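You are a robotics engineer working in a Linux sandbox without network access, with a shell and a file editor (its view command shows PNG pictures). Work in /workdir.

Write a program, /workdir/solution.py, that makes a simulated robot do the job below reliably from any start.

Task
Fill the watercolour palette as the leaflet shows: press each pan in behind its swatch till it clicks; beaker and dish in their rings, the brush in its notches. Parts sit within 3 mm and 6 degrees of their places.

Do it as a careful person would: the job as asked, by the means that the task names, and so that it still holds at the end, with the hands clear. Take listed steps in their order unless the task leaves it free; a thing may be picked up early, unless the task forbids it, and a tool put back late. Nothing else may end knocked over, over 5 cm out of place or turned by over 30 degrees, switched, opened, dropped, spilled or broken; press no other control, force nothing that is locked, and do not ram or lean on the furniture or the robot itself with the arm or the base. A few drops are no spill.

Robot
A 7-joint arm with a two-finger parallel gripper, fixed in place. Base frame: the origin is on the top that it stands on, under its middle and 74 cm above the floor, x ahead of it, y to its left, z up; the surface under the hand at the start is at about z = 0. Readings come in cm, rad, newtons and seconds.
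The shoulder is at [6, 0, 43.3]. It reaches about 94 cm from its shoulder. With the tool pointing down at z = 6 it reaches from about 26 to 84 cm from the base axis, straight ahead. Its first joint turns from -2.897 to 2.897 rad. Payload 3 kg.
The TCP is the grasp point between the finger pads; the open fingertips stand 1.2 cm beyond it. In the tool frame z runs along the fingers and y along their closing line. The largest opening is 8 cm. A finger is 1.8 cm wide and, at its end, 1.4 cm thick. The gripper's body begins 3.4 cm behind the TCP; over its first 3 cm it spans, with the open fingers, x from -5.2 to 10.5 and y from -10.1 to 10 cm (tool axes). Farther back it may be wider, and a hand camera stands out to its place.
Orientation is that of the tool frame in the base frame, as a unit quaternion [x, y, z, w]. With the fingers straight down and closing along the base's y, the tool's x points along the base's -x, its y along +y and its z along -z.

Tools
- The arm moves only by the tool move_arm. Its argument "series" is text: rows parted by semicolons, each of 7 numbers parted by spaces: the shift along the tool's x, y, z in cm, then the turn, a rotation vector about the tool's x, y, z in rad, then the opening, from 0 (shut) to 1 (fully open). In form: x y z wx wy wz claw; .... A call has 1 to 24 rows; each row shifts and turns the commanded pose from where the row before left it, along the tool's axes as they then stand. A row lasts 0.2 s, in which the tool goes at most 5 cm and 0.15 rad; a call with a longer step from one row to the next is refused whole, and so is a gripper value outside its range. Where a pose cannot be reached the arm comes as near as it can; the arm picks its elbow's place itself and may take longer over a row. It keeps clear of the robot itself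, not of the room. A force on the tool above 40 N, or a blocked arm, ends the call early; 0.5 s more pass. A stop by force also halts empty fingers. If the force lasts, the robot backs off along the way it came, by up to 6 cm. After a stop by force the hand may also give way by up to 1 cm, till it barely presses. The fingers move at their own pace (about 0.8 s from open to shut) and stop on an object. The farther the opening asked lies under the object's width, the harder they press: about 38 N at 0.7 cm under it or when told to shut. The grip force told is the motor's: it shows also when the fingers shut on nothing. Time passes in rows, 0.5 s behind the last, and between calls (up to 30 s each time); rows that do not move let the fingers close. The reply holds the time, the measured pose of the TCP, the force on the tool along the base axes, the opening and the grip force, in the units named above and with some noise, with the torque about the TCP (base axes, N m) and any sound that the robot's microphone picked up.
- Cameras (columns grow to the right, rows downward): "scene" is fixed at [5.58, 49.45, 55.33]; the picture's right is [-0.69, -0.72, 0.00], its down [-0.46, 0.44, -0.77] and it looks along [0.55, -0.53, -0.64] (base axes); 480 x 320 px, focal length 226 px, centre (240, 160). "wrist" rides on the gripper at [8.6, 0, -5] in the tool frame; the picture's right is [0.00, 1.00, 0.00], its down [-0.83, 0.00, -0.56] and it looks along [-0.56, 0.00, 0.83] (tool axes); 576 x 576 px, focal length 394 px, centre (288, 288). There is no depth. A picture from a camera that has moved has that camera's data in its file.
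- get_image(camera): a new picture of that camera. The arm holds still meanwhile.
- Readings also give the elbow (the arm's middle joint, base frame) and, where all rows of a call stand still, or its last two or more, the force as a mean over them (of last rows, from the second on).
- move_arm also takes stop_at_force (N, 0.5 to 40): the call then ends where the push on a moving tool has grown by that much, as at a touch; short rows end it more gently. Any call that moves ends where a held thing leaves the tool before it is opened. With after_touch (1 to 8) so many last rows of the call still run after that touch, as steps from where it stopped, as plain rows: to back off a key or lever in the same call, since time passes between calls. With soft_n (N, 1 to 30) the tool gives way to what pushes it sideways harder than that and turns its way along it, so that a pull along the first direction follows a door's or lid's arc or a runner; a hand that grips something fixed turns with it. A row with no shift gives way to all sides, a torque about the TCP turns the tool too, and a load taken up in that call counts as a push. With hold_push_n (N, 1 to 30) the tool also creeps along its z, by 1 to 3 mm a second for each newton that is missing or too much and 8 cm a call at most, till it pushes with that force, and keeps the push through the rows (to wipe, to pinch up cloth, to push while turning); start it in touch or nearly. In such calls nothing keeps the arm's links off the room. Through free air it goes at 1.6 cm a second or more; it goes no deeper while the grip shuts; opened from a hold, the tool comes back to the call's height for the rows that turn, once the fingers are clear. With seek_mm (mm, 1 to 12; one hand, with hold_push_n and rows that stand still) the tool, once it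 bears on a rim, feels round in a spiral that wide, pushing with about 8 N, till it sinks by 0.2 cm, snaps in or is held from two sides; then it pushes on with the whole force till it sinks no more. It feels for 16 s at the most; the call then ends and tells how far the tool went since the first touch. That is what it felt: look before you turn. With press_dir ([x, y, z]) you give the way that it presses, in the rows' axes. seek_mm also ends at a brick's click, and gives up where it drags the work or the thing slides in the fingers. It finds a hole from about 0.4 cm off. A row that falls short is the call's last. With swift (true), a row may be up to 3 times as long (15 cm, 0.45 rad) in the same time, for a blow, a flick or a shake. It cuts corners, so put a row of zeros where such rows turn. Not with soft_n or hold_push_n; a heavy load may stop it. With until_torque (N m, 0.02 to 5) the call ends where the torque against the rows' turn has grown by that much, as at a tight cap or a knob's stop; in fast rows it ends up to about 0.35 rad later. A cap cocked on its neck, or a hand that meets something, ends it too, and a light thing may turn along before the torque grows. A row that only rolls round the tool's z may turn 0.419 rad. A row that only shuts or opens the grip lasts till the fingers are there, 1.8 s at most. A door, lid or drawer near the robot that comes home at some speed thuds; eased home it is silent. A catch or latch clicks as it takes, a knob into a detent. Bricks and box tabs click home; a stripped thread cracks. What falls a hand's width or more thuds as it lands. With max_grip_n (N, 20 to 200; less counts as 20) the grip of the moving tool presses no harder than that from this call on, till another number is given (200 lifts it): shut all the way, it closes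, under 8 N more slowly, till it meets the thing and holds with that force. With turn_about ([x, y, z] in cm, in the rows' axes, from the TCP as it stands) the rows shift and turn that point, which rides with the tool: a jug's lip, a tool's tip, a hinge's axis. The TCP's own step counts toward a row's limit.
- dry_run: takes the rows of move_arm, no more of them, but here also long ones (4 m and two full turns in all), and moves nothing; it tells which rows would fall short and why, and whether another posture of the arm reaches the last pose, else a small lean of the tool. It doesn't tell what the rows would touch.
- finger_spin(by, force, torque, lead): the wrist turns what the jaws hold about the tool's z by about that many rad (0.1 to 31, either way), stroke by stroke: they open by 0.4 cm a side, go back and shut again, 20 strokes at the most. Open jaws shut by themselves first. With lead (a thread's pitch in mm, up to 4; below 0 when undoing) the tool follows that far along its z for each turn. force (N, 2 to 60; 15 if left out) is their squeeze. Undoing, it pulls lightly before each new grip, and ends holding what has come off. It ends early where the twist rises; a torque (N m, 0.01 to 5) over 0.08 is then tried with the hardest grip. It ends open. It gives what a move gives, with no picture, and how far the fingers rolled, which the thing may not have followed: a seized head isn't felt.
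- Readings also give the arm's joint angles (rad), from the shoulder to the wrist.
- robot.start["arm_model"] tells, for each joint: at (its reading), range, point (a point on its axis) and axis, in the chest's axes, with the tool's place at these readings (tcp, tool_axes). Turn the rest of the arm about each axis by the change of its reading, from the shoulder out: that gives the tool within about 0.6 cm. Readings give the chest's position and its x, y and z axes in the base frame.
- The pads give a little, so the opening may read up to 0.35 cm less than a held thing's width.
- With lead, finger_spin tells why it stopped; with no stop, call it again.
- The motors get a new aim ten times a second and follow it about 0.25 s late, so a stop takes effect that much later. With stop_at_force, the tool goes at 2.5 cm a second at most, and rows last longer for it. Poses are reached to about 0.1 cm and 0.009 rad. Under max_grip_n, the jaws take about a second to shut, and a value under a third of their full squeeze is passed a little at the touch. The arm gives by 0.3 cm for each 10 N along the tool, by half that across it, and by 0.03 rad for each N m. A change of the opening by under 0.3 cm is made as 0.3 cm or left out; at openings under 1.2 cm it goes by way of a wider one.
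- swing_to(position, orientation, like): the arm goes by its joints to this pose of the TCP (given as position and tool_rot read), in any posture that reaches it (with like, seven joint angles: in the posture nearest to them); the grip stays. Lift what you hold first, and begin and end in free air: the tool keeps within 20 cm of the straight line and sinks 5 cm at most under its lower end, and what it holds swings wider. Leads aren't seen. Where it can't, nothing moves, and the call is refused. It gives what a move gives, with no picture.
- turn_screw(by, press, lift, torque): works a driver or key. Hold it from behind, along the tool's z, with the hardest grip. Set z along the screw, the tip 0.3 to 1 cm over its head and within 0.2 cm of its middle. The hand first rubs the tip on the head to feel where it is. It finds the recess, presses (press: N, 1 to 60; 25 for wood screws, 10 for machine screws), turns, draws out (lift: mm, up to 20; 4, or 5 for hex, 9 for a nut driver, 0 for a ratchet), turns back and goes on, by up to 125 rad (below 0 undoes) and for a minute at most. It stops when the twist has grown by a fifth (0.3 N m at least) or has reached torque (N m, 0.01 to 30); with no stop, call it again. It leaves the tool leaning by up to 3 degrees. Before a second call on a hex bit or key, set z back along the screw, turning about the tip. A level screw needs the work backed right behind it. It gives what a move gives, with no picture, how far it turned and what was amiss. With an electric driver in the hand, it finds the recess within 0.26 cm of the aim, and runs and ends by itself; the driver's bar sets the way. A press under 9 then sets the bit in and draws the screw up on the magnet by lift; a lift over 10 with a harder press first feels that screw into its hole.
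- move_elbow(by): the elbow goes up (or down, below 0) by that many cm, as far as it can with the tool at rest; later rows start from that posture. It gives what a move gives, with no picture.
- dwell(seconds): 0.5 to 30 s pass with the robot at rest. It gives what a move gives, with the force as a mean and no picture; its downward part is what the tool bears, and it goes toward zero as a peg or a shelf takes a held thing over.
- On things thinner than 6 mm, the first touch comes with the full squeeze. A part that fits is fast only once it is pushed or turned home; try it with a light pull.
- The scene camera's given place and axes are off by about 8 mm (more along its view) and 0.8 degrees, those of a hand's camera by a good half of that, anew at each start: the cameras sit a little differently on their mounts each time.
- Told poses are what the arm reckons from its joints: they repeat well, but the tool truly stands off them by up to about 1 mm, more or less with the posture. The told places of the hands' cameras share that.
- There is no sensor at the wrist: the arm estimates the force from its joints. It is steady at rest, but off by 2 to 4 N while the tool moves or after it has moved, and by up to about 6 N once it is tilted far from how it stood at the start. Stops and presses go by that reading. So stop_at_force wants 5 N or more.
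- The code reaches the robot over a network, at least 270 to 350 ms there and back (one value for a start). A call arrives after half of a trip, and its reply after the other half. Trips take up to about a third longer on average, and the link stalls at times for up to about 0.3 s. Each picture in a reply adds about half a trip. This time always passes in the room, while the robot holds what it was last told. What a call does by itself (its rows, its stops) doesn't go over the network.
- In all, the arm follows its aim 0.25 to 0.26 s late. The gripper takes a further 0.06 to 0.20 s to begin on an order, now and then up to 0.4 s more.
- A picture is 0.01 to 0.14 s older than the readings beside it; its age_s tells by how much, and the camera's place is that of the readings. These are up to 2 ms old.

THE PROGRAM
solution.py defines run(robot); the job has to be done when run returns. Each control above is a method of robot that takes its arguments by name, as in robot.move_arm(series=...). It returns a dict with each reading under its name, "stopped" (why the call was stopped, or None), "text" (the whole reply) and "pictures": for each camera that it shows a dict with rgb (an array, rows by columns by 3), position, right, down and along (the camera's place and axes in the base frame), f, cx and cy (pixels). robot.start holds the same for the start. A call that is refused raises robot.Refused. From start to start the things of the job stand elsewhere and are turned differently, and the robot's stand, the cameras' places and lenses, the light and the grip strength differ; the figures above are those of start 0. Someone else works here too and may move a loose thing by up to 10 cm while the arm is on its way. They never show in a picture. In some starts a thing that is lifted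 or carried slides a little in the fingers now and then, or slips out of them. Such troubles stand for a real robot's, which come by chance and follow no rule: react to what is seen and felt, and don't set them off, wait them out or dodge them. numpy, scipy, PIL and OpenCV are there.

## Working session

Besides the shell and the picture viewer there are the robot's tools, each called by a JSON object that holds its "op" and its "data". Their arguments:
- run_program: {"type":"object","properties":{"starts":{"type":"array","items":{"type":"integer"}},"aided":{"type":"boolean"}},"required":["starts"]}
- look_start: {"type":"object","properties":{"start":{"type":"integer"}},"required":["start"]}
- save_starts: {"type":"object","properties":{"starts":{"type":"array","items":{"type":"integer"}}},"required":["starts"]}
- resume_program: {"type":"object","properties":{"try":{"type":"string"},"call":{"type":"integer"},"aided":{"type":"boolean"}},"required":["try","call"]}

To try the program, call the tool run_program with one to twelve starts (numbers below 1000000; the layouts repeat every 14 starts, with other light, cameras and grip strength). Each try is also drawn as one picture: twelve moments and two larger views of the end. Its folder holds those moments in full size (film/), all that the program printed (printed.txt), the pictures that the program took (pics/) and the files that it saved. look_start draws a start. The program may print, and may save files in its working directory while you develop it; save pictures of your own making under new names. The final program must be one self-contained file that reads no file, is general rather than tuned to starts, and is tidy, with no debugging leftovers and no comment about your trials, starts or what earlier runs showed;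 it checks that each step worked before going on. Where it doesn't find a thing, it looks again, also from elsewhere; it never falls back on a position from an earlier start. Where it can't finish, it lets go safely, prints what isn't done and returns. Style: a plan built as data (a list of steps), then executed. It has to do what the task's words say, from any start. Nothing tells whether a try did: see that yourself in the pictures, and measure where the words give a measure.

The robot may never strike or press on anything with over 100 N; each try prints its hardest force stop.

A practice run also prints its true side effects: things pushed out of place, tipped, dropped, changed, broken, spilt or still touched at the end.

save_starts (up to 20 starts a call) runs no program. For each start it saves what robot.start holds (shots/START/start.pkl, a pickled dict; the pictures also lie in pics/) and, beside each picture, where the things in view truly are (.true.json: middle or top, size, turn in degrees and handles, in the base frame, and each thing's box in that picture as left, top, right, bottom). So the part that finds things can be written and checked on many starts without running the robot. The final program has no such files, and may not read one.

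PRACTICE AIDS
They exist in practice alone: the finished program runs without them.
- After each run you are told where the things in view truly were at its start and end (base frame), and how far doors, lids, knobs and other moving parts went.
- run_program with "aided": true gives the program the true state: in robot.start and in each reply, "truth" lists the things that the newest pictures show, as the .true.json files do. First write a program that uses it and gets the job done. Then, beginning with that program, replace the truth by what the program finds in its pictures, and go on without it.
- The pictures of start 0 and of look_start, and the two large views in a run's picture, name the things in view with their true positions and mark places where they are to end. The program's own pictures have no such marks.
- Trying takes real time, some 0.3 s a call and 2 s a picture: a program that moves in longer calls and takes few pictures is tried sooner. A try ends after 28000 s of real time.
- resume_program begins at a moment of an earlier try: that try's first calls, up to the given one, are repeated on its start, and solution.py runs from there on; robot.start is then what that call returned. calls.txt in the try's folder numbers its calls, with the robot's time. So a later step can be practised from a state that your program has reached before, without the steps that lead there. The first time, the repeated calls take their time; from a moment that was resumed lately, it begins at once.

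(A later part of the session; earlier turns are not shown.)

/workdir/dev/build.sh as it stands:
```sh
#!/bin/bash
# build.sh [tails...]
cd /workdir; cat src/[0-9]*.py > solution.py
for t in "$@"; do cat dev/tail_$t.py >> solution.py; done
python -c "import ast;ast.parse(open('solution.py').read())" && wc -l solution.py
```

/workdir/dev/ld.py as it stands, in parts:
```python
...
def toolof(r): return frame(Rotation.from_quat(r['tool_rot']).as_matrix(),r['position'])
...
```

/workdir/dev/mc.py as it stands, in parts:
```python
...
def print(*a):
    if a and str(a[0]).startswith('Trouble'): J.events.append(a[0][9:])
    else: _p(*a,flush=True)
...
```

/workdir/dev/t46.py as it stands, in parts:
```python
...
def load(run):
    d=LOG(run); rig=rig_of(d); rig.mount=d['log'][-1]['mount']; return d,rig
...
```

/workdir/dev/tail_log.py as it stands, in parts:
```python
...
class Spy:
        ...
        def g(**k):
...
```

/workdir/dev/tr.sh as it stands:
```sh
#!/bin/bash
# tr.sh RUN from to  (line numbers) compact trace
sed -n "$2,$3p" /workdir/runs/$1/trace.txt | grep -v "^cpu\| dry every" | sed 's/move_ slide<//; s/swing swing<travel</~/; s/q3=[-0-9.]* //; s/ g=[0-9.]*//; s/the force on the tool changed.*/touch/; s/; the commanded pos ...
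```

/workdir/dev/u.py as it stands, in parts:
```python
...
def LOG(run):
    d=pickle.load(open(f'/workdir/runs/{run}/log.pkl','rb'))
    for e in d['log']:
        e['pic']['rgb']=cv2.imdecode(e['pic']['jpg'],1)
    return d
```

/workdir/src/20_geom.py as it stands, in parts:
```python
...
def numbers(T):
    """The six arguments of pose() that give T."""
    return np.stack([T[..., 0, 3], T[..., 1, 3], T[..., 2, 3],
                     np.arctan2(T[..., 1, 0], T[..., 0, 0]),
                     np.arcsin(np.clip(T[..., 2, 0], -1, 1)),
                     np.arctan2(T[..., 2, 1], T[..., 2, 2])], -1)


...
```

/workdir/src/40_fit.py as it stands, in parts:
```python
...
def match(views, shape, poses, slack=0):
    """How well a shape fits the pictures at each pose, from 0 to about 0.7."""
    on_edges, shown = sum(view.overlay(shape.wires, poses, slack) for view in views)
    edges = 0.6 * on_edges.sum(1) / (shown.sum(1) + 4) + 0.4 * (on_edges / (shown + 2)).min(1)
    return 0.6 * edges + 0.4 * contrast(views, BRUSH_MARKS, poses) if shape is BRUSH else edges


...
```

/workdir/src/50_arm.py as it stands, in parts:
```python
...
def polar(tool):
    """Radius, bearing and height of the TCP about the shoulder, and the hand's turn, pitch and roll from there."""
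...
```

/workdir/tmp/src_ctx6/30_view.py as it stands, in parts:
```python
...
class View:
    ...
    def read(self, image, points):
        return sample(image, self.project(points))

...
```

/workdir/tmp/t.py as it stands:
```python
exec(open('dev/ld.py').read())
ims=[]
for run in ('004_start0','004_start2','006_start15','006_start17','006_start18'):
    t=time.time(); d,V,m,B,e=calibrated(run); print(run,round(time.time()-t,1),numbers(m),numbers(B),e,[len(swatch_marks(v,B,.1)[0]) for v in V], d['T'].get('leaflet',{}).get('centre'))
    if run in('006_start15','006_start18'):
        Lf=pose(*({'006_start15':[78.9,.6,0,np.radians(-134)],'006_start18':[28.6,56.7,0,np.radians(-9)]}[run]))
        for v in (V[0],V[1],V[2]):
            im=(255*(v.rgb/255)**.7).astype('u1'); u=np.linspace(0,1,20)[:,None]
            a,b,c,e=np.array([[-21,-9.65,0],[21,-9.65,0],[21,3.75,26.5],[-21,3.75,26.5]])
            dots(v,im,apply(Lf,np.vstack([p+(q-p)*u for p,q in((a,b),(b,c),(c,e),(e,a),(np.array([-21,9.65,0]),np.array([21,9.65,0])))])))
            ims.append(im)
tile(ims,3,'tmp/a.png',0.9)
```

```bash
cd /workdir; grep -h "^## dropped\|^## result\|^## Trou" runs/021_start31/trace.txt | paste -sd' ' | cut -c1-1500; echo; grep -h "^## dropped\|^## result" runs/021_start36/trace.txt | paste -sd' '; n=$(grep -n "dropped white" runs/021_start36/trace.txt | cut -d: -f1); dev/tr.sh 021_start36 $n $((n+75)) 110
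```

```text
## result yellow pan True ## dropped orange pan [-7.8  5.3  1. ] tilt 168 ## result orange pan True ## result red pan True ## result pink pan True ## dropped purple pan [0.2 2.8 1. ] tilt 14 ## result purple pan True ## result blue pan True ## dropped teal pan [-11.1  -1.5   1.3] tilt 90 ## result teal pan True ## result green pan True ## result brown pan True ## dropped black pan [ 1.3 -1.6  1.1] tilt 16 ## result black pan True ## result grey pan True ## dropped white pan [ 9.2 -2.2  1.1] tilt 90 ## result white pan True ## dropped beaker [9.7 5.8 2.6] tilt 0 ## result beaker True ## dropped dish [20.8  2.7 -0.8] tilt 0 ## result dish True ## dropped brush [-13.9   2.3   0.6] tilt 60 ## result brush True

## result yellow pan True ## dropped orange pan [-17.4   8.2  -0.2] tilt 90 ## result orange pan True ## result red pan True ## result pink pan True ## dropped purple pan [2.8 7.8 1.1] tilt 13 ## result purple pan True ## result blue pan True ## dropped teal pan [-10.2  -1.4   1.2] tilt 0 ## result teal pan True ## result green pan True ## result brown pan True ## dropped black pan [10.1 -1.2  0.7] tilt 180 ## result black pan True ## result grey pan True ## dropped white pan [-11.3 -19.   -0.7] tilt 90 ## result white pan False
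## dropped white pan [-11.3 -19.   -0.7] tilt 90
== white pan
524 1051s ~looks_from p=[55.58, 41.31, 16.04] F=[0.8, 0.3, 1.4] w=8.0 
525 pic 120 search
526 1055s ~looks_from p=[45.64, 32.97, 14.34] F=[0.2, -1.7, 0.4] w=8.0 
527 pic 121 search
528 1060s ~looks_from p=[67.49, 39.46, 16.15] F=[1.6, -0.1, -0.2] w=8.0 
529 pic 122 search
530 1083s grip<approach p=[67.5, 39.45, 16.16] F=[-0.5, 0.8, -0.6] w=4.41 
531 1087s ~approach p=[42.77, 51.04, 7.52] F=[0.5, -1.1, 0.6] w=4.41 
532 pic 123 approach
533 1092s feel_toward<approach p=[46.0, 47.98, 3.37] F=[1.4, -1.0, 0.8] w=4.41 
534 pic 124 approach
536 1094s feel_toward<take p=[46.28, 47.65, 2.88] F=[-2.0, -0.3, 1.1] w=4.41 
537 1096s feel_toward<take p=[46.92, 46.94, 2.05] F=[-0.9, -0.7, -0.3] w=4.41 
538 1098s grip<take p=[46.91, 46.98, 2.07] F=[-0.9, -0.8, -0.1] w=3.11 
539 1100s slide<take p=[42.4, 51.54, 8.02] F=[-1.6, -0.1, 0.0] w=3.11 
540 1102s ~carry p=[37.65, 41.67, 13.01] F=[1.7, 0.5, 2.1] w=3.11 
541 1105s ~carry p=[32.31, 32.18, 8.19] F=[2.2, 2.2, 0.4] w=3.11 
542 pic 125 carry
543 1108s ~carry p=[32.12, 32.93, 7.79] F=[1.2, 1.7, 0.6] w=3.11 
544 pic 126 carry
545 1111s lower<<genexpr> p=[32.08, 32.92, 3.37] F=[1.1, 1.6, 0.4] w=3.11 
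546 1114s lower<<genexpr> p=[32.13, 32.96, 2.09] F=[1.1, 1.6, 0.8] w=3.11 stopped in row 7: touch
547 1115s release<put p=[32.12, 32.96, 2.09] F=[1.0, 1.5, 0.6] w=3.11 
548 1116s grip<release p=[32.12, 32.95, 2.09] F=[0.8, 1.4, 0.3] w=3.99 
549 1118s slide<put p=[32.13, 32.9, 9.09] F=[-0.4, 1.8, 0.0] w=3.99 
550 1119s recover<persist p=[33.02, 34.0, 11.16] F=[0.4, 1.0, -0.2] w=3.99 
== white pan
551 1120s grip<approach p=[33.02, 34.0, 11.14] F=[0.3, 0.9, -0.4] w=4.41 
552 1123s ~approach p=[32.28, 33.07, 9.2] F=[-0.7, 1.9, 1.9] w=4.41 
553 1127s ~approach p=[31.43, 32.05, 7.18] F=[0.0, 1.4, 0.5] w=4.41 
554 pic 127 approach
555 1131s feel_toward<approach p=[31.65, 32.32, 3.63] F=[-0.4, 1.8, 2.0] w=4.41 
556 pic 128 approach
558 1133s feel_toward<take p=[31.63, 32.3, 2.9] F=[1.0, -0.9, 0.5] w=4.41 
559 1134s feel_toward<take p=[31.67, 32.33, 1.89] F=[-1.2, 0.1, 2.5] w=4.41 
560 1136s grip<take p=[31.67, 32.32, 1.89] F=[-1.2, 0.1, 2.5] w=3.11 
561 1138s slide<take p=[31.63, 32.28, 7.95] F=[-0.3, 0.5, 2.3] w=3.11 
562 1140s ~carry p=[49.71, 23.45, 7.92] F=[-0.5, 2.4, 1.9] w=3.11 
563 pic 129 carry
564 1142s lower<<genexpr> p=[49.71, 23.46, 5.33] F=[-0.7, 0.2, 0.5] w=3.11 
565 1145s lower<<genexpr> p=[49.74, 23.51, 3.69] F=[-0.7, -0.6, 2.8] w=3.11 stopped in row 9: touch
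566 1147s press_in<put p=[49.74, 23.52, 3.68] F=[-2.3, -2.0, 14.5] w=3.11 
567 1148s press_in<put p=[49.74, 23.52, 3.68] F=[-5.4, -3.7, 22.5] w=3.11 
568 1149s press_in<put p=[49.75, 23.52, 3.68] F=[-7.2, -4.7, 27.6] w=3.11 
569 1150s press_in<put p=[49.75, 23.53, 3.67] F=[-9.1, -5.8, 33.0] w=3.11 
570 1151s release<press_in p=[49.74, 23.53, 3.67] F=[-0.6, -1.2, 5.7] w=3.11 
571 1153s grip<release p=[49.74, 23.53, 3.67] F=[-0.9, -0.9, 1.2] w=3.99 
572 1154s press_in<put p=[49.64, 23.49, 3.77] F=[-1.6, -0.4, -0.9] w=3.99 
573 1155s grip<press_in p=[49.65, 23.49, 3.76] F=[-1.6, -0.5, -0.9] w=3.09 
574 1157s press_in<put p=[49.69, 23.51, 3.76] F=[-4.0, -2.0, 11.2] w=3.09 
575 1158s press_in<put p=[49.69, 23.51, 3.76] F=[-6.6, -3.7, 19.3] w=3.09 
576 1159s press_in<put p=[49.69, 23.51, 3.76] F=[-8.3, -5.1, 24.5] w=3.09 
577 1161s press_in<put p=[49.71, 23.52, 3.76] F=[-10.0, -6.1, 29.6] w=3.09 
578 1162s release<press_in p=[49.69, 23.51, 3.77] F=[-1.5, -1.0, 4.3] w=3.09 
579 1163s grip<release p=[49.71, 23.52, 3.76] F=[-0.6, 0.6, -0.2] w=3.99 
580 1164s press_in<put p=[49.7, 23.52, 3.85] F=[0.8, 0.3, -0.3] w=3.99 
581 1166s grip<press_in p=[49.7, 23.52, 3.84] F=[0.8, 0.3, -0.4] w=3.07 
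582 1167s press_in<put p=[49.72, 23.53, 3.84] F=[-3.8, -2.1, 12.7] w=3.07 
583 1168s press_in<put p=[49.72, 23.53, 3.84] F=[-6.9, -3.6, 21.1] w=3.07 
584 1170s press_in<put p=[49.72, 23.53, 3.84] F=[-8.5, -4.6, 26.1] w=3.07 
585 1171s press_in<put p=[49.73, 23.53, 3.82] F=[-8.2, -4.9, 29.9] w=3.07 
586 1172s release<press_in p=[49.73, 23.53, 3.82] F=[-2.1, -1.1, 5.6] w=3.07 
587 1174s grip<release p=[49.73, 23.53, 3.82] F=[-0.3, 0.2, 0.6] w=3.97 
588 1175s press_in<put p=[49.73, 23.54, 3.92] F=[0.5, 0.1, 1.0] w=3.97 
589 1176s grip<press_in p=[49.73, 23.54, 3.91] F=[0.5, 0.1, 1.1] w=3.07 
## Trouble: the white pan did not click in.
590 1177s slide<recover p=[49.65, 23.51, 7.88] F=[1.6, 0.5, 1.4] w=3.07 
591 1179s ~carry p=[31.39, 32.16, 7.92] F=[0.1, 1.2, 1.6] w=3.07 
592 pic 130 carry
593 1182s lower<<genexpr> p=[31.52, 32.11, 3.66] F=[0.3, 0.2, 1.9] w=3.07 
```

```bash
cd /workdir && dev/build.sh log; cat > dev/sum.sh <<'EOF'
#!/bin/bash
# sum.sh PREFIX : per run, worst placement error by truth and troubles
for d in /workdir/runs/$1*; do python - $d <<'PY'
import sys,re,numpy as np
d=sys.argv[1]; L=open(d+'/trace.txt').read().split('\n'); E={}
for l in L:
    m=re.match(r'## in_place (.*?) \[.*truth \(array\(\[(.*?)\]\), (\d+)',l)
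    if m: E[m[1]]=(np.array([float(x) for x in m[2].split(',')]),int(m[3]))
w=max(E,key=lambda k:np.linalg.norm(E[k][0])) if E else None
c=lambda s:sum(s in l for l in L)
print(d.split('/')[-1],len(E),'worst',w,E.get(w),'steps',c('== '),'search',sum(l.endswith(' search') for l in L),'make_way',sum(l.endswith('make_way') for l in L),'refused',c('REFUSED'),'pops',c('pop'))
PY
done
EOF
chmod +x dev/sum.sh; dev/sum.sh 021
```

```text
1752 solution.py
021_start31 15 worst beaker (array([-0.04, -0.14,  0.  ]), 0) steps 29 search 42 make_way 0 refused 0 pops 0
021_start36 11 worst pink pan (array([0.03, 0.09, 0.  ]), 0) steps 33 search 30 make_way 0 refused 0 pops 0
```

{"op": "run_program", "data": {"starts": [43,44,46,47,48,53,54,55], "aided": true}}

```text
start 43: the program ran to its end; ended at 671 s after 411 calls; force stops 0; side effects: none; picture: runs/022_start43/film.png
truly, at the start (base frame, cm): water beaker middle [51.3, -5.6, 2.6], turned 8.0 degrees; mop brush middle [83.1, 28.2, 1.9], turned -111.0 degrees; yellow paint pan middle [37.6, -6.0, 0.7], turned -131.0 degrees; red paint pan middle [45.1, -0.4, 0.7], turned -143.0 degrees; pink paint pan middle [53.4, 37.3, 0.7], turned -147.0 degrees; blue paint pan middle [60.3, 38.1, 0.7], turned -125.0 degrees; teal paint pan middle [71.8, 36.2, 0.7], turned -123.0 degrees; green paint pan middle [36.9, 3.5, 0.7], turned -131.0 degrees; palette board middle [53.0, 17.7, 1.8], turned -135.0 degrees; leaflet middle [78.9, 0.6, 13.3], turned -134.0 degrees
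truly, at the end (base frame, cm): water beaker middle [50.3, 6.7, 4.4], turned 23.0 degrees; porcelain dish middle [45.0, 12.2, 2.8], turned 159.0 degrees; mop brush middle [48.0, 23.5, 3.2], turned -135.0 degrees; yellow paint pan middle [64.9, 21.8, 2.5], turned -135.0 degrees; orange paint pan middle [62.9, 19.7, 2.5], turned 45.0 degrees; red paint pan middle [60.8, 17.7, 2.5], turned -135.0 degrees; pink paint pan middle [58.8, 15.6, 2.5], turned -135.0 degrees; purple paint pan middle [56.7, 13.6, 2.5], turned 45.0 degrees; blue paint pan middle [54.7, 11.5, 2.5], turned -135.0 degrees; teal paint pan middle [60.0, 26.7, 2.5], turned -135.0 degrees; green paint pan middle [57.9, 24.7, 2.5], turned -135.0 degrees; brown paint pan middle [55.9, 22.6, 2.5], turned -135.0 degrees; black paint pan middle [53.8, 20.6, 2.5], turned -135.0 degrees; grey paint pan middle [51.8, 18.5, 2.5], turned -135.0 degrees; white paint pan middle [49.7, 16.5, 2.5], turned -135.0 degrees; palette board middle [53.1, 17.7, 1.8], turned -135.0 degrees
The palette is filled.
real 844 s, cpu 45 s

start 44: the program ran to its end; ended at 649 s after 376 calls; force stops 0; side effects: none; picture: runs/022_start44/film.png
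truly, at the start (base frame, cm): water beaker middle [38.7, -67.4, 2.6], turned 114.0 degrees; porcelain dish middle [37.3, -56.8, 1.0], turned -56.0 degrees; mop brush middle [37.7, -4.2, 1.9], turned -88.0 degrees; yellow paint pan middle [27.9, -61.1, 0.7], turned -121.0 degrees; orange paint pan middle [32.0, -3.8, 0.7], turned -49.0 degrees; red paint pan middle [31.8, -70.5, 0.7], turned -87.0 degrees; pink paint pan middle [30.4, -15.6, 0.7], turned 162.0 degrees; purple paint pan middle [13.3, -59.5, 0.7], turned -120.0 degrees; blue paint pan middle [18.2, -14.1, 0.7], turned -96.0 degrees; teal paint pan middle [29.4, -9.6, 0.7], turned -49.0 degrees; green paint pan middle [28.6, -53.5, 0.7], turned -115.0 degrees; brown paint pan middle [9.6, -16.3, 0.7], turned -125.0 degrees; black paint pan middle [23.9, -71.0, 0.7], turned -74.0 degrees; grey paint pan middle [11.5, -44.8, 0.7], turned -81.0 degrees; white paint pan middle [25.6, -14.6, 0.7], turned -85.0 degrees; palette board middle [30.0, -35.0, 1.8], turned -90.0 degrees
truly, at the end (base frame, cm): water beaker middle [35.9, -44.7, 4.4], turned 84.0 degrees; porcelain dish middle [28.3, -44.7, 2.8], turned -131.0 degrees; mop brush middle [22.4, -34.7, 3.2], turned -90.0 degrees; yellow paint pan middle [35.6, -23.8, 2.5], turned -90.0 degrees; orange paint pan middle [35.6, -26.7, 2.5], turned 90.0 degrees; red paint pan middle [35.6, -29.6, 2.5], turned -90.0 degrees; pink paint pan middle [35.6, -32.5, 2.5], turned -90.0 degrees; purple paint pan middle [35.6, -35.4, 2.5], turned -90.0 degrees; blue paint pan middle [35.6, -38.3, 2.5], turned -90.0 degrees; teal paint pan middle [28.6, -23.8, 2.5], turned -90.0 degrees; green paint pan middle [28.6, -26.7, 2.5], turned -90.0 degrees; brown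 paint pan middle [28.6, -29.6, 2.5], turned -90.0 degrees; black paint pan middle [28.6, -32.5, 2.5], turned 90.0 degrees; grey paint pan middle [28.6, -35.4, 2.5], turned -90.0 degrees; white paint pan middle [28.6, -38.3, 2.5], turned -90.0 degrees; palette board middle [30.1, -35.0, 1.8], turned -90.0 degrees
The palette is filled.
real 824 s, cpu 51 s

start 46: the program ran to its end; ended at 878 s after 465 calls; force stops 0; side effects: none; picture: runs/022_start46/film.png
truly, at the start (base frame, cm): water beaker middle [76.7, 19.1, 2.6], turned 105.0 degrees; porcelain dish middle [62.8, 39.8, 1.0], turned -73.0 degrees; mop brush middle [7.1, 37.0, 1.9], turned 14.0 degrees; yellow paint pan middle [55.0, 38.5, 0.7], turned -33.0 degrees; orange paint pan middle [2.3, 29.5, 0.7], turned 0.0 degrees; red paint pan middle [61.8, 29.7, 0.7], turned -30.0 degrees; pink paint pan middle [15.9, 30.6, 0.7], turned -12.0 degrees; purple paint pan middle [58.4, 14.2, 0.7], turned -8.0 degrees; blue paint pan middle [15.4, 17.9, 0.7], turned 28.0 degrees; teal paint pan middle [9.6, 29.4, 0.7], turned 19.0 degrees; green paint pan middle [53.6, 32.8, 0.7], turned 17.0 degrees; brown paint pan middle [15.8, 24.1, 0.7], turned 175.0 degrees; black paint pan middle [70.3, 19.1, 0.7], turned -13.0 degrees; grey paint pan middle [47.9, 9.9, 0.7], turned -20.0 degrees; white paint pan middle [6.7, 24.1, 0.7], turned -7.0 degrees; palette board middle [35.0, 30.0, 1.8], turned 0.0 degrees
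truly, at the end (base frame, cm): water beaker middle [44.9, 35.9, 4.4], turned 164.0 degrees; porcelain dish middle [44.8, 28.2, 2.8], turned -13.0 degrees; mop brush middle [34.6, 22.3, 3.2], turned -1.0 degrees; yellow paint pan middle [23.8, 35.6, 2.5], turned 180.0 degrees; orange paint pan middle [26.7, 35.6, 2.5], turned 0.0 degrees; red paint pan middle [29.6, 35.6, 2.5], turned 0.0 degrees; pink paint pan middle [32.5, 35.6, 2.5], turned 180.0 degrees; purple paint pan middle [35.4, 35.6, 2.5], turned 0.0 degrees; blue paint pan middle [38.3, 35.6, 2.5], turned 0.0 degrees; teal paint pan middle [23.8, 28.6, 2.5], turned 0.0 degrees; green paint pan middle [26.7, 28.6, 2.5], turned 179.0 degrees; brown paint pan middle [29.6, 28.6, 2.5], turned 179.0 degrees; black paint pan middle [32.5, 28.6, 2.5], turned 180.0 degrees; grey paint pan middle [35.4, 28.6, 2.5], turned 180.0 degrees; white paint pan middle [38.3, 28.6, 2.5], turned 180.0 degrees; palette board middle [35.0, 30.1, 1.8], turned 0.0 degrees
Trouble: the orange pan is not in the fingers.
Trouble: the green pan is not in the fingers.
The palette is filled.
real 1088 s, cpu 114 s

start 47: the program ran to its end; ended at 701 s after 390 calls; force stops 1, the hardest at 40 N; side effects: none; picture: runs/022_start47/film.png
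truly, at the start (base frame, cm): water beaker middle [55.9, 34.6, 2.6], turned -51.0 degrees; porcelain dish middle [22.6, 14.0, 1.0], turned -83.0 degrees; mop brush middle [66.4, 45.6, 1.9], turned -119.0 degrees; yellow paint pan middle [29.5, 22.1, 0.7], turned -128.0 degrees; orange paint pan middle [56.5, 51.7, 0.7], turned -133.0 degrees; red paint pan middle [18.4, 20.3, 0.7], turned -126.0 degrees; pink paint pan middle [52.5, 49.7, 0.7], turned -138.0 degrees; purple paint pan middle [16.3, 42.9, 0.7], turned -111.0 degrees; blue paint pan middle [41.7, 61.2, 0.7], turned -149.0 degrees; teal paint pan middle [62.6, 53.1, 0.7], turned -151.0 degrees; green paint pan middle [23.8, 28.4, 0.7], turned -128.0 degrees; brown paint pan middle [36.8, 66.2, 0.7], turned 178.0 degrees; black paint pan middle [7.3, 36.4, 0.7], turned -150.0 degrees; grey paint pan middle [20.0, 46.7, 0.7], turned -123.0 degrees; white paint pan middle [49.3, 65.7, 0.7], turned -167.0 degrees; leaflet middle [62.3, 18.9, 13.3], turned -137.0 degrees
truly, at the end (base frame, cm): water beaker middle [36.3, 27.9, 4.4], turned -67.0 degrees; porcelain dish middle [30.8, 33.4, 2.8], turned 79.0 degrees; mop brush middle [33.8, 44.7, 3.2], turned -135.0 degrees; yellow paint pan middle [50.8, 42.9, 2.5], turned -135.0 degrees; orange paint pan middle [48.8, 40.9, 2.5], turned -135.0 degrees; red paint pan middle [46.7, 38.8, 2.5], turned -135.0 degrees; pink paint pan middle [44.7, 36.8, 2.5], turned -135.0 degrees; purple paint pan middle [42.6, 34.7, 2.5], turned -135.0 degrees; blue paint pan middle [40.6, 32.7, 2.5], turned -135.0 degrees; teal paint pan middle [45.9, 47.9, 2.5], turned 45.0 degrees; green paint pan middle [43.8, 45.8, 2.5], turned 45.0 degrees; brown paint pan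 middle [41.8, 43.8, 2.5], turned 45.0 degrees; black paint pan middle [39.7, 41.7, 2.5], turned 45.0 degrees; grey paint pan middle [37.7, 39.7, 2.5], turned -135.0 degrees; white paint pan middle [35.6, 37.6, 2.5], turned 45.0 degrees; palette board middle [39.0, 38.9, 1.8], turned -135.0 degrees
Trouble: the purple pan is not in the fingers.
The palette is filled.
real 895 s, cpu 79 s

start 48: the program ran to its end; ended at 740 s after 417 calls; force stops 0; side effects: none; picture: runs/022_start48/film.png
truly, at the start (base frame, cm): water beaker middle [69.6, 39.7, 2.6], turned -128.0 degrees; porcelain dish middle [86.8, 22.5, 1.0], turned -124.0 degrees; mop brush middle [14.1, 35.2, 1.9], turned -10.0 degrees; yellow paint pan middle [75.2, 33.1, 0.7], turned 1.0 degrees; orange paint pan middle [13.7, 26.8, 0.7], turned 17.0 degrees; red paint pan middle [79.0, 38.1, 0.7], turned -17.0 degrees; pink paint pan middle [26.6, 29.9, 0.7], turned 16.0 degrees; purple paint pan middle [71.6, 26.9, 0.7], turned 27.0 degrees; blue paint pan middle [25.8, 14.4, 0.7], turned -159.0 degrees; teal paint pan middle [21.3, 28.2, 0.7], turned -133.0 degrees; green paint pan middle [65.1, 32.1, 0.7], turned -18.0 degrees; brown paint pan middle [25.4, 19.9, 0.7], turned 16.0 degrees; black paint pan middle [77.2, 10.5, 0.7], turned 41.0 degrees; grey paint pan middle [56.2, 10.3, 0.7], turned -6.0 degrees; white paint pan middle [17.0, 11.6, 0.7], turned -32.0 degrees; spare brush rest middle [13.5, 35.3, 1.2], turned -10.0 degrees
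truly, at the end (base frame, cm): water beaker middle [54.8, 35.9, 4.4], turned -54.0 degrees; porcelain dish middle [54.8, 28.2, 2.8], turned -4.0 degrees; mop brush middle [44.6, 22.3, 3.2], turned -1.0 degrees; yellow paint pan middle [33.9, 35.6, 2.5], turned 0.0 degrees; orange paint pan middle [36.8, 35.6, 2.5], turned -1.0 degrees; red paint pan middle [39.7, 35.6, 2.5], turned 180.0 degrees; pink paint pan middle [42.6, 35.6, 2.5], turned 0.0 degrees; purple paint pan middle [45.5, 35.6, 2.5], turned 0.0 degrees; blue paint pan middle [48.4, 35.6, 2.5], turned 0.0 degrees; teal paint pan middle [33.9, 28.6, 2.5], turned 0.0 degrees; green paint pan middle [36.8, 28.6, 2.5], turned 0.0 degrees; brown paint pan middle [39.7, 28.6, 2.5], turned 179.0 degrees; black paint pan middle [42.6, 28.6, 2.5], turned 0.0 degrees; grey paint pan middle [45.5, 28.6, 2.5], turned -1.0 degrees; white paint pan middle [48.4, 28.6, 2.5], turned 0.0 degrees; palette board middle [45.1, 30.1, 1.8], turned 0.0 degrees
The palette is filled.
real 911 s, cpu 60 s

start 53: the program ran to its end; ended at 646 s after 397 calls; force stops 0; side effects: none; picture: runs/022_start53/film.png
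truly, at the start (base frame, cm): water beaker middle [46.1, -6.2, 2.6], turned -143.0 degrees; porcelain dish middle [22.8, -6.7, 1.0], turned 16.0 degrees; mop brush middle [81.7, 31.1, 1.9], turned -116.0 degrees; yellow paint pan middle [48.0, 0.7, 0.7], turned -138.0 degrees; orange paint pan middle [63.4, 41.9, 0.7], turned -121.0 degrees; red paint pan middle [39.4, -4.2, 0.7], turned -103.0 degrees; pink paint pan middle [73.1, 33.1, 0.7], turned -132.0 degrees; purple paint pan middle [36.4, 5.3, 0.7], turned -150.0 degrees; blue paint pan middle [69.5, 38.3, 0.7], turned 44.0 degrees; teal paint pan middle [79.8, 39.3, 0.7], turned -135.0 degrees; green paint pan middle [53.0, -1.8, 0.7], turned -157.0 degrees; brown paint pan middle [56.9, 44.1, 0.7], turned -169.0 degrees; black paint pan middle [27.7, 0.8, 0.7], turned -123.0 degrees; grey paint pan middle [39.8, 21.0, 0.7], turned -108.0 degrees; white paint pan middle [66.2, 47.0, 0.7], turned -97.0 degrees; leaflet middle [78.9, 5.1, 13.3], turned -136.0 degrees
truly, at the end (base frame, cm): water beaker middle [57.5, 6.7, 4.4], turned -113.0 degrees; porcelain dish middle [52.1, 12.1, 2.8], turned 77.0 degrees; mop brush middle [54.9, 23.6, 3.2], turned -135.0 degrees; yellow paint pan middle [72.0, 21.8, 2.5], turned -135.0 degrees; orange paint pan middle [70.0, 19.7, 2.5], turned -134.0 degrees; red paint pan middle [67.9, 17.7, 2.5], turned -135.0 degrees; pink paint pan middle [65.9, 15.6, 2.5], turned -135.0 degrees; purple paint pan middle [63.8, 13.6, 2.5], turned -135.0 degrees; blue paint pan middle [61.8, 11.5, 2.5], turned 45.0 degrees; teal paint pan middle [67.0, 26.7, 2.5], turned -135.0 degrees; green paint pan middle [65.0, 24.7, 2.5], turned -135.0 degrees; brown paint pan middle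 [63.0, 22.6, 2.5], turned -135.0 degrees; black paint pan middle [60.9, 20.6, 2.5], turned -135.0 degrees; grey paint pan middle [58.9, 18.5, 2.5], turned -135.0 degrees; white paint pan middle [56.8, 16.5, 2.5], turned -135.0 degrees; palette board middle [60.2, 17.7, 1.8], turned -135.0 degrees
The palette is filled.
real 815 s, cpu 41 s

start 54: the program ran to its end; ended at 677 s after 409 calls; force stops 1, the hardest at 40 N; side effects: none; picture: runs/022_start54/film.png
truly, at the start (base frame, cm): water beaker middle [62.0, -8.1, 2.6], turned -23.0 degrees; porcelain dish middle [51.5, -9.7, 1.0], turned -72.0 degrees; mop brush middle [84.4, 29.3, 1.9], turned -144.0 degrees; yellow paint pan middle [41.8, -7.1, 0.7], turned -118.0 degrees; orange paint pan middle [80.3, 35.0, 0.7], turned -114.0 degrees; red paint pan middle [34.8, 13.1, 0.7], turned 63.0 degrees; pink paint pan middle [64.6, 41.4, 0.7], turned -175.0 degrees; purple paint pan middle [31.9, 19.1, 0.7], turned -174.0 degrees; blue paint pan middle [58.0, 36.6, 0.7], turned 76.0 degrees; teal paint pan middle [73.3, 31.4, 0.7], turned -172.0 degrees; green paint pan middle [49.7, 1.2, 0.7], turned -125.0 degrees; brown paint pan middle [61.8, 48.1, 0.7], turned -121.0 degrees; black paint pan middle [38.2, 4.5, 0.7], turned -134.0 degrees; grey paint pan middle [46.3, -1.6, 0.7], turned -132.0 degrees; white paint pan middle [68.3, 53.6, 0.7], turned -157.0 degrees
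truly, at the end (base frame, cm): water beaker middle [57.4, 6.7, 4.4], turned 6.0 degrees; porcelain dish middle [52.1, 12.1, 2.8], turned -102.0 degrees; mop brush middle [55.0, 23.5, 3.2], turned -135.0 degrees; yellow paint pan middle [72.1, 21.7, 2.5], turned -135.0 degrees; orange paint pan middle [70.0, 19.7, 2.5], turned -135.0 degrees; red paint pan middle [67.9, 17.6, 2.5], turned 45.0 degrees; pink paint pan middle [65.9, 15.6, 2.5], turned -135.0 degrees; purple paint pan middle [63.8, 13.5, 2.5], turned -135.0 degrees; blue paint pan middle [61.8, 11.5, 2.5], turned 45.0 degrees; teal paint pan middle [67.1, 26.7, 2.5], turned -135.0 degrees; green paint pan middle [65.1, 24.6, 2.5], turned -135.0 degrees; brown paint pan middle [63.0, 22.6, 2.5], turned -135.0 degrees; black paint pan middle [60.9, 20.5, 2.5], turned -135.0 degrees; grey paint pan middle [58.9, 18.5, 2.5], turned -135.0 degrees; white paint pan middle [56.8, 16.4, 2.5], turned 45.0 degrees; palette board middle [60.2, 17.7, 1.8], turned -135.0 degrees
Trouble: the white pan is not in the fingers.
The palette is filled.
real 813 s, cpu 51 s

start 55: the program ran to its end; ended at 615 s after 380 calls; force stops 0; side effects: none; picture: runs/022_start55/film.png
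truly, at the start (base frame, cm): water beaker middle [40.1, 0.7, 2.6], turned 98.0 degrees; porcelain dish middle [26.3, -1.5, 1.0], turned 127.0 degrees; mop brush middle [81.0, 36.4, 1.9], turned -133.0 degrees; yellow paint pan middle [43.6, 8.7, 0.7], turned -141.0 degrees; orange paint pan middle [76.1, 41.9, 0.7], turned -125.0 degrees; red paint pan middle [33.8, 5.6, 0.7], turned -136.0 degrees; pink paint pan middle [65.5, 38.7, 0.7], turned -105.0 degrees; purple paint pan middle [22.2, 22.9, 0.7], turned -113.0 degrees; blue paint pan middle [51.2, 44.7, 0.7], turned -123.0 degrees; teal paint pan middle [59.0, 46.0, 0.7], turned -121.0 degrees; green paint pan middle [35.6, 11.2, 0.7], turned -111.0 degrees; brown paint pan middle [54.0, 55.5, 0.7], turned -132.0 degrees; black paint pan middle [25.1, 16.4, 0.7], turned -165.0 degrees; grey paint pan middle [31.3, 22.8, 0.7], turned -171.0 degrees; white paint pan middle [71.2, 51.8, 0.7], turned -116.0 degrees; palette board middle [53.0, 24.7, 1.8], turned -135.0 degrees
truly, at the end (base frame, cm): water beaker middle [50.3, 13.7, 4.4], turned -127.0 degrees; porcelain dish middle [45.0, 19.1, 2.8], turned -69.0 degrees; mop brush middle [48.0, 30.6, 3.2], turned -135.0 degrees; yellow paint pan middle [65.0, 28.8, 2.5], turned -135.0 degrees; orange paint pan middle [62.9, 26.7, 2.5], turned -135.0 degrees; red paint pan middle [60.9, 24.7, 2.5], turned -135.0 degrees; pink paint pan middle [58.8, 22.7, 2.5], turned -135.0 degrees; purple paint pan middle [56.8, 20.6, 2.5], turned -135.0 degrees; blue paint pan middle [54.7, 18.6, 2.5], turned -135.0 degrees; teal paint pan middle [60.0, 33.8, 2.5], turned -135.0 degrees; green paint pan middle [58.0, 31.7, 2.5], turned -135.0 degrees; brown paint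 pan middle [55.9, 29.7, 2.5], turned -135.0 degrees; black paint pan middle [53.9, 27.6, 2.5], turned -135.0 degrees; grey paint pan middle [51.8, 25.6, 2.5], turned -135.0 degrees; white paint pan middle [49.8, 23.5, 2.5], turned 45.0 degrees; palette board middle [53.2, 24.8, 1.8], turned -135.0 degrees
The palette is filled.
real 768 s, cpu 38 s
```

```bash
cd /workdir; dev/sum.sh 022; for r in 47 54; do n=$(grep -n "stopped" runs/022_start$r/trace.txt | grep -v "changed\|left the tool" | head -1 | cut -d: -f1); grep -n "stopped" runs/022_start$r/trace.txt | grep -v "changed" | cut -c1-330; dev/tr.sh 022_start$r $((n-6)) $((n+7)) 125; done
```

```text
022_start43 15 worst dish (array([-0.18, -0.04,  0.  ]), 0) steps 18 search 0 make_way 0 refused 0 pops 0
022_start44 15 worst brush (array([0.1 , 0.1 , 0.05]), 0) steps 16 search 0 make_way 0 refused 0 pops 0
022_start46 15 worst beaker (array([0.1, 0. , 0. ]), 0) steps 20 search 9 make_way 3 refused 0 pops 0
022_start47 15 worst dish (array([-0.11, -0.11,  0.  ]), 0) steps 16 search 6 make_way 0 refused 0 pops 0
022_start48 15 worst dish (array([-0.1, -0.1,  0. ]), 0) steps 16 search 0 make_way 3 refused 0 pops 0
022_start53 15 worst brush (array([-0.02, -0.12,  0.05]), 5) steps 16 search 0 make_way 0 refused 0 pops 0
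022_start54 15 worst dish (array([-0.11,  0.03,  0.  ]), 0) steps 17 search 3 make_way 0 refused 0 pops 0
022_start55 15 worst black pan (array([-0.05,  0.09,  0.  ]), 0) steps 16 search 0 make_way 0 refused 0 pops 0
139:125 237s swing swing<travel<carry p=[41.87, 35.08, 7.9] F=[-0.5, -0.4, -0.7] w=0.0 g=29.0 q3=0.01 stopped: the held thing left the tool; the commanded pose is now the measured one
173:156 305s move_ slide<press_in<put p=[42.6, 34.66, 3.82] F=[-1.2, 0.1, -0.3] w=3.07 g=36.5 q3=0.00 heard: snap | stopped in row 2: the force on the tool passed its limit at 40 N (the readings are from after the stop); the commanded pose is now the measured one
150 296s press_in<put p=[42.57, 34.71, 3.76] F=[-8.2, -9.4, 28.4] w=3.1 
151 297s release<press_in p=[42.57, 34.7, 3.77] F=[-3.2, -2.0, 5.5] w=3.1 
152 300s grip<release p=[42.55, 34.71, 3.83] F=[-1.6, 0.4, 0.6] w=4.0 
153 301s press_in<put p=[42.62, 34.65, 3.94] F=[-1.4, -0.5, 0.0] w=4.0 
154 302s grip<press_in p=[42.61, 34.66, 3.93] F=[-1.5, -0.1, 0.4] w=3.07 
155 303s press_in<put p=[42.65, 34.69, 3.9] F=[-7.2, -2.3, 13.5] w=3.07 
156 305s press_in<put p=[42.6, 34.66, 3.82] F=[-1.2, 0.1, -0.3] w=3.07 heard: snap | stopped in row 2: the force on the tool 
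157 306s release<press_in p=[42.6, 34.66, 3.82] F=[-1.6, -0.8, 2.1] w=3.07 
158 307s grip<release p=[42.65, 34.69, 3.71] F=[-1.1, -0.3, 0.7] w=3.97 
159 309s slide<put p=[42.61, 34.65, 10.73] F=[-0.3, -1.1, -2.0] w=3.97 
160 pic 39 put
## in_place purple pan [0.0, 0.03, 0.0] 0.58 n=1 truth (array([0.02, 0.02, 0.  ]), 0)
== blue pan
336:299 479s move_ slide<slide<take p=[66.22, 52.64, 8.1] F=[2.7, -0.2, 0.4] w=0.62 g=0.0 q3=0.03 stopped in row 4: the held thing left the tool; the commanded pose is now the measured one
415:369 609s move_ slide<lower<<genexpr> p=[52.15, 12.1, 3.68] F=[3.7, 0.4, 0.3] w=5.42 g=27.4 q3=-0.00 stopped in row 8: the force on the tool passed its limit at 40 N (the readings are from after the stop); the commanded pose is now the measured one
363 600s ~carry p=[52.79, -2.66, 10.31] F=[2.3, 0.5, -2.1] w=5.42 
364 601s ~carry p=[53.08, 4.86, 10.32] F=[2.6, -1.2, -1.4] w=5.42 
365 602s ~carry p=[52.17, 12.08, 10.27] F=[1.9, -0.6, -0.8] w=5.42 
366 604s ~carry p=[52.12, 12.09, 7.96] F=[2.2, -1.4, 0.1] w=5.42 
367 pic 83 carry
368 606s lower<<genexpr> p=[52.14, 12.08, 5.38] F=[2.0, -0.4, 0.3] w=5.42 
369 609s lower<<genexpr> p=[52.15, 12.1, 3.68] F=[3.7, 0.4, 0.3] w=5.42 stopped in row 8: the force on the tool passed its li
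370 610s release<put p=[52.14, 12.1, 3.68] F=[3.6, 0.6, 0.2] w=5.42 
371 611s grip<release p=[52.14, 12.1, 3.68] F=[3.6, 0.5, 0.2] w=6.32 
372 613s slide<put p=[52.08, 12.07, 10.7] F=[3.6, 0.9, -1.0] w=6.32 
373 615s ~looks_from p=[54.11, 12.49, 18.21] F=[3.3, 0.5, -0.1] w=6.32 
374 pic 84 put
375 619s ~looks_from p=[47.89, 2.37, 16.7] F=[1.6, 0.6, -0.6] w=6.32 
376 pic 85 put
```

```bash
cd /workdir && dev/tr.sh 022_start47 139 167 120; grep -h "lower<<genexpr>.*stopped" runs/022*/trace.txt | grep -c . ; grep -h "lower<<genexpr>.*stopped" runs/022*/trace.txt | grep -o "stopped.*" | cut -c1-200 | sed 's/row [0-9]*//' | sort | uniq -c | sort -rn | head -8
```

```text
125 237s ~carry p=[41.87, 35.08, 7.9] F=[-0.5, -0.4, -0.7] w=0.0 stopped: the held thing left the tool
## Trouble: the purple pan is not in the fingers.
126 238s recover<persist p=[41.79, 35.19, 9.85] F=[-0.3, -0.6, -1.3] w=0.0 
== purple pan
127 241s ~looks_from p=[43.22, 36.45, 16.02] F=[-1.0, -0.8, -0.8] w=0.0 
128 pic 33 search
129 245s ~looks_from p=[42.92, 24.06, 14.29] F=[-0.9, 0.5, -0.4] w=0.0 
130 pic 34 search
131 248s ~looks_from p=[55.24, 35.37, 16.11] F=[-1.9, 0.0, 0.0] w=0.0 
132 pic 35 search
133 270s grip<approach p=[55.23, 35.39, 16.13] F=[-1.9, -0.2, -0.4] w=4.38 
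134 275s ~approach p=[39.73, 36.75, 7.41] F=[0.1, -0.8, 0.4] w=4.38 
135 pic 36 approach
136 278s feel_toward<approach p=[39.85, 36.71, 5.67] F=[0.2, -0.3, 0.6] w=4.38 
137 pic 37 approach
139 280s feel_toward<take p=[39.87, 36.68, 4.97] F=[0.1, -0.2, 0.4] w=4.38 
140 281s feel_toward<take p=[39.97, 36.61, 3.96] F=[0.1, -0.7, 0.5] w=4.38 
141 282s grip<take p=[39.96, 36.6, 3.95] F=[0.1, -0.7, 0.4] w=3.13 
142 284s slide<take p=[39.7, 36.77, 8.08] F=[-0.8, -0.4, -1.5] w=3.13 
143 286s ~carry p=[42.63, 34.7, 7.93] F=[-1.5, -0.4, 0.0] w=3.13 
144 pic 38 carry
145 289s lower<<genexpr> p=[42.62, 34.69, 5.33] F=[1.2, 0.2, 0.6] w=3.13 
146 291s lower<<genexpr> p=[42.51, 34.7, 3.91] F=[-0.5, -1.8, 1.2] w=3.13 stopped in row 8: touch
147 293s press_in<put p=[42.57, 34.7, 3.78] F=[-4.9, -3.8, 11.6] w=3.13 
148 294s press_in<put p=[42.57, 34.7, 3.78] F=[-5.2, -6.6, 18.0] w=3.1 
149 295s press_in<put p=[42.57, 34.7, 3.77] F=[-6.7, -7.9, 23.1] w=3.1 
150 296s press_in<put p=[42.57, 34.71, 3.76] F=[-8.2, -9.4, 28.4] w=3.1 
134
    133 stopped in : the force on the tool changed by as much as was asked; the commanded pose now lies on the row's line, as far along as the tool got
      1 stopped in : the force on the tool passed its limit at 40 N (the readings are from after the stop); the commanded pose is now the measured one
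```

```bash
cd /workdir && grep -h "in_place brush" runs/019*/trace.txt runs/02[12]*/trace.txt | sed 's/## in_place brush//; s/array//' ; dev/build.sh log resume
```

```text
 [-0.13, 0.01, 0.02] 0.59 n=3 truth (([-0.09,  0.09,  0.05]), 1)
 [-0.03, -0.0, -0.02] 0.57 n=3 truth (([-0.02,  0.02,  0.05]), 0)
 [0.06, 0.04, -0.04] 0.63 n=3 truth (([-0.  ,  0.  ,  0.05]), 0)
 [0.1, 0.04, -0.06] 0.62 n=3 truth (([0.1 , 0.1 , 0.05]), 0)
 [-0.08, 0.03, 0.04] 0.62 n=3 truth (([-0.09,  0.09,  0.05]), 0)
 [0.12, 0.1, -0.04] 0.64 n=3 truth (([0.1 , 0.1 , 0.05]), 0)
 [-0.03, 0.03, 0.04] 0.61 n=3 truth (([-0.02,  0.02,  0.05]), 60)
 [-0.06, 0.03, 0.0] 0.61 n=3 truth (([-0.09,  0.09,  0.05]), 0)
 [0.12, 0.08, -0.06] 0.64 n=3 truth (([0.1 , 0.1 , 0.05]), 0)
 [0.1, 0.06, -0.06] 0.61 n=3 truth (([0.  , 0.  , 0.05]), 0)
 [0.04, 0.01, 0.0] 0.59 n=3 truth (([-0.02,  0.02,  0.05]), 0)
 [0.02, 0.08, -0.06] 0.64 n=3 truth (([-0.1 ,  0.  ,  0.05]), 0)
 [0.03, -0.14, 0.02] 0.60 n=3 truth (([-0.02, -0.12,  0.05]), 5)
 [0.06, -0.06, 0.0] 0.60 n=3 truth (([-0.02,  0.02,  0.05]), 0)
 [-0.06, -0.03, -0.02] 0.65 n=3 truth (([-0.02,  0.02,  0.05]), 0)
1767 solution.py
```

{"op": "resume_program", "data": {"try": "016_start12", "call": 63, "aided": true}}

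```text
start 12: the program ran to its end; ended at 489 s after 144 calls; force stops 0; side effects: none; picture: runs/023_start12/film.png
truly, at the start (base frame, cm): water beaker middle [62.0, -8.1, 2.6], turned -23.0 degrees; porcelain dish middle [51.5, -9.7, 1.0], turned -72.0 degrees; mop brush middle [84.4, 29.3, 1.9], turned -144.0 degrees; orange paint pan middle [80.3, 35.0, 0.7], turned -114.0 degrees; teal paint pan middle [73.3, 31.4, 0.7], turned -172.0 degrees; green paint pan middle [49.7, 1.2, 0.7], turned -125.0 degrees; grey paint pan middle [46.3, -1.6, 0.7], turned -132.0 degrees; palette board middle [60.1, 17.7, 1.8], turned -135.0 degrees; leaflet middle [84.7, 7.1, 13.3], turned -130.0 degrees; spare brush rest middle [84.8, 29.7, 1.2], turned -144.0 degrees
truly, at the end (base frame, cm): mop brush middle [55.1, 23.5, 3.2], turned -135.0 degrees; yellow paint pan middle [72.0, 21.7, 2.5], turned -135.0 degrees; orange paint pan middle [70.0, 19.6, 2.5], turned -135.0 degrees; red paint pan middle [34.8, 13.1, 0.7], turned 63.0 degrees; pink paint pan middle [64.6, 41.4, 0.7], turned -175.0 degrees; purple paint pan middle [31.9, 19.1, 0.7], turned -174.0 degrees; blue paint pan middle [58.0, 36.6, 0.7], turned 76.0 degrees; teal paint pan middle [73.3, 31.4, 0.7], turned -172.0 degrees; green paint pan middle [49.7, 1.2, 0.7], turned -125.0 degrees; black paint pan middle [38.2, 4.5, 0.7], turned -134.0 degrees; palette board middle [60.2, 17.7, 1.8], turned -135.0 degrees; leaflet middle [84.7, 7.1, 13.3], turned -130.0 degrees
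['arm_model', 'chest axes', 'chest position', 'elbow', 'grip_force', 'grip_width', 'joint angles', 'pictures', 'position', 'stopped', 't', 'text', 'tool_rot', 'torque', 'truth', 'wrist_force']
orange pan True
brush True
real 481 s, cpu 116 s
```

```bash
cd /workdir; n=$(grep -n "== brush" runs/022_start53/trace.txt | head -1 | cut -d: -f1); dev/tr.sh 022_start53 $n $((n+24)) 110; cat > dev/t54.py <<'EOF'
exec(open('/workdir/dev/ld.py').read())
d=LOG('022_start53')
for e in d['log']:
    if e['current']=='brush':
        t=[x for x in e['truth'] or [] if 'mop' in x['name']]; print(e['name'],t and (t[0]['centre'],t[0]['yaw'],t[0]['tilt'],t[0]['foot_top_z']),np.degrees(polar(toolof(e['reading']))[3:]).round(0), e['grasp'] and numbers(e['grasp'][1]))
EOF
python dev/t54.py
```

```text
== brush
367 593s grip<approach p=[41.75, 19.8, 18.53] F=[-1.5, -1.3, 1.5] w=2.38 
368 598s ~approach p=[80.21, 30.81, 7.86] F=[0.0, -0.9, 1.4] w=2.38 
369 pic 76 approach
370 601s feel_toward<approach p=[80.99, 31.02, 4.73] F=[0.3, -2.2, 0.6] w=2.38 
371 pic 77 approach
373 604s feel_toward<take p=[81.16, 31.11, 4.08] F=[-0.7, -1.9, -0.4] w=2.38 
374 605s feel_toward<take p=[81.5, 31.18, 2.86] F=[0.8, -4.1, -0.7] w=2.38 
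375 606s grip<take p=[81.51, 31.17, 2.86] F=[0.8, -3.8, 0.1] w=1.08 
376 608s slide<take p=[80.26, 30.82, 7.5] F=[0.7, -1.8, -0.2] w=1.08 
377 610s ~carry p=[67.43, 27.44, 7.55] F=[0.8, -1.1, -0.7] w=1.08 
378 612s ~carry p=[54.66, 23.66, 7.53] F=[1.2, -2.7, -0.8] w=1.08 
379 pic 78 carry
380 615s lower<<genexpr> p=[54.75, 23.59, 5.81] F=[-1.9, -1.4, 0.6] w=1.08 
381 617s lower<<genexpr> p=[54.76, 23.61, 4.2] F=[-1.0, -2.4, 0.3] w=1.08 stopped in row 8: touch
382 618s release<put p=[54.77, 23.62, 4.2] F=[-1.4, -2.3, 0.1] w=1.08 
383 620s grip<release p=[54.77, 23.62, 4.19] F=[-1.1, -2.2, -0.4] w=1.97 
384 621s slide<put p=[54.75, 23.63, 11.12] F=[-0.1, -2.0, -0.2] w=1.97 
385 624s ~looks_from p=[56.82, 24.44, 18.51] F=[-0.2, -1.6, 0.5] w=1.97 
386 pic 79 put
387 629s ~looks_from p=[65.1, 20.54, 17.02] F=[1.1, -1.7, -0.6] w=1.97 
388 pic 80 put
389 634s ~looks_from p=[43.34, 17.94, 18.93] F=[1.0, -2.3, -0.6] w=1.97 
390 pic 81 put
approach ([81.7, 31.1, 1.9], -116.0, 0, [1.3, 2.5]) [ 41.  10. -12.] None
approach ([81.7, 31.1, 1.9], -116.0, 0, [1.3, 2.5]) [ 41.  10. -12.] None
carry ([54.9, 23.5, 6.5], -135.0, 9, [5.9, 7.2]) [ 20.  10. -12.] [ 0.077  0.     0.959 -0.    -0.175  2.942]
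put ([54.9, 23.6, 3.2], -135.0, 5, [2.6, 3.9]) [  0. -26.   0.] None
put ([54.9, 23.6, 3.2], -135.0, 5, [2.6, 3.9]) [144.  17.  -0.] None
put ([54.9, 23.6, 3.2], -135.0, 5, [2.6, 3.9]) [ 0. 17. -0.] None
find_board_again ([54.9, 23.6, 3.2], -135.0, 5, [2.6, 3.9]) [ -0. -26.   0.] None
inspect ([54.9, 23.6, 3.2], -135.0, 5, [2.6, 3.9]) [  0. -26.   0.] None
inspect ([54.9, 23.6, 3.2], -135.0, 5, [2.6, 3.9]) [ -0. -26.   0.] None
```

```bash
cd /workdir && cat > dev/t55.py <<'EOF'
exec(open('/workdir/dev/ld.py').read())
import os,re
for f in sorted(glob.glob('runs/*/log.pkl')):
    run=f.split('/')[1]
    if int(run[:3])<12: continue
    d=pickle.load(open(f,'rb')); out=[]; last=None
    for e in d['log']:
        t=[x for x in e['truth'] or [] if 'mop' in x['name']]; g=e.get('grasp')
        if t and g and g[0]=='brush' and last is not None:
            out.append((last,t[0]['tilt'],int(np.degrees(polar(toolof(e['reading']))[5]).round()),np.degrees(polar(toolof(e['reading']))[4]).round())); last=None
        elif t and not g and e['name'] in('approach','take'): last=(t[0]['tilt'],int(np.degrees(polar(toolof(e['reading']))[5]).round()))
    if any(o[0][1] or o[1]>1 for o in out): print(run,out)
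EOF
timeout 550 python dev/t55.py; du -sh runs; df -h /workdir | tail -1
```

```text
016_start12 [((0, -11), 3, -11, np.float64(20.0))]
018_start12 [((0, 0), 20, 0, np.float64(7.0)), ((0, -11), 3, -11, np.float64(20.0))]
019_start25 [((0, -11), 1, -12, np.float64(10.0))]
019_start29 [((0, -11), 0, -12, np.float64(10.0)), ((0, -11), 0, -12, np.float64(10.0)), ((0, -11), 1, -11, np.float64(10.0))]
020_start38 [((127, -1), 120, 0, np.float64(0.0)), ((120, 0), 120, 0, np.float64(0.0))]
021_start31 [((60, 0), 60, 0, np.float64(-0.0))]
022_start43 [((0, -11), 0, -11, np.float64(10.0))]
022_start53 [((0, -12), 9, -12, np.float64(10.0))]
023_start12 [((0, 11), 0, 11, np.float64(-40.0)), ((31, 0), 30, 0, np.float64(-10.0))]
4.1G	runs
/dev/vda        252G  6.0G   76G   8% /
```

```bash
cd /workdir && for r in 43 44 46 48 54; do echo "$r: $(grep '^== ' runs/022_start$r/trace.txt | cut -c4- | uniq -c | awk '$1>1' | tr -s ' ' | paste -sd,)"; done; grep -h "in_place" runs/022*/trace.txt | python -c "
import sys,re,numpy as np
R=[]
for l in sys.stdin:
    m=re.match(r'## in_place (.*?) \[(.*?)\] (\S+) n=(\d) truth \(array\(\[(.*?)\]',l)
    if m: R.append((m[1].split()[-1],np.linalg.norm(eval(m[2])),float(m[3]),int(m[4]),np.linalg.norm(eval(m[5])),l))
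for k in('pan','beaker','dish','brush'):
    a=np.array([r[1:5] for r in R if r[0]==k]); print(k,len(a),'meas max',np.sort(a[:,0])[-4:].round(2),'score min',np.sort(a[:,1])[:3],'n min',a[:,2].min(),'true max',a[:,3].max().round(2))
"; python -m pyflakes solution.py 2>&1 | head; awk 'length>120{print FILENAME": "FNR": "length}' src/*.py
```

```text
43:  2 red pan, 2 pink pan, 2 blue pan
44:  2 red pan
46:  2 orange pan, 2 pink pan, 3 green pan, 2 white pan
48:  2 blue pan
54:  2 orange pan, 2 white pan
pan 96 meas max [0.08 0.08 0.09 0.1 ] score min [0.38 0.41 0.42] n min 1.0 true max 0.1
beaker 8 meas max [0.09 0.1  0.14 0.14] score min [0.58 0.59 0.6 ] n min 3.0 true max 0.13
dish 8 meas max [0.12 0.13 0.14 0.14] score min [0.44 0.49 0.49] n min 3.0 true max 0.18
brush 8 meas max [0.1  0.13 0.14 0.16] score min [0.59 0.6  0.6 ] n min 3.0 true max 0.15
python3.13: No module named pyflakes
src/25_kit.py: 63: 121
src/50_arm.py: 59: 121
src/60_plan.py: 221: 123
src/60_plan.py: 282: 123
```

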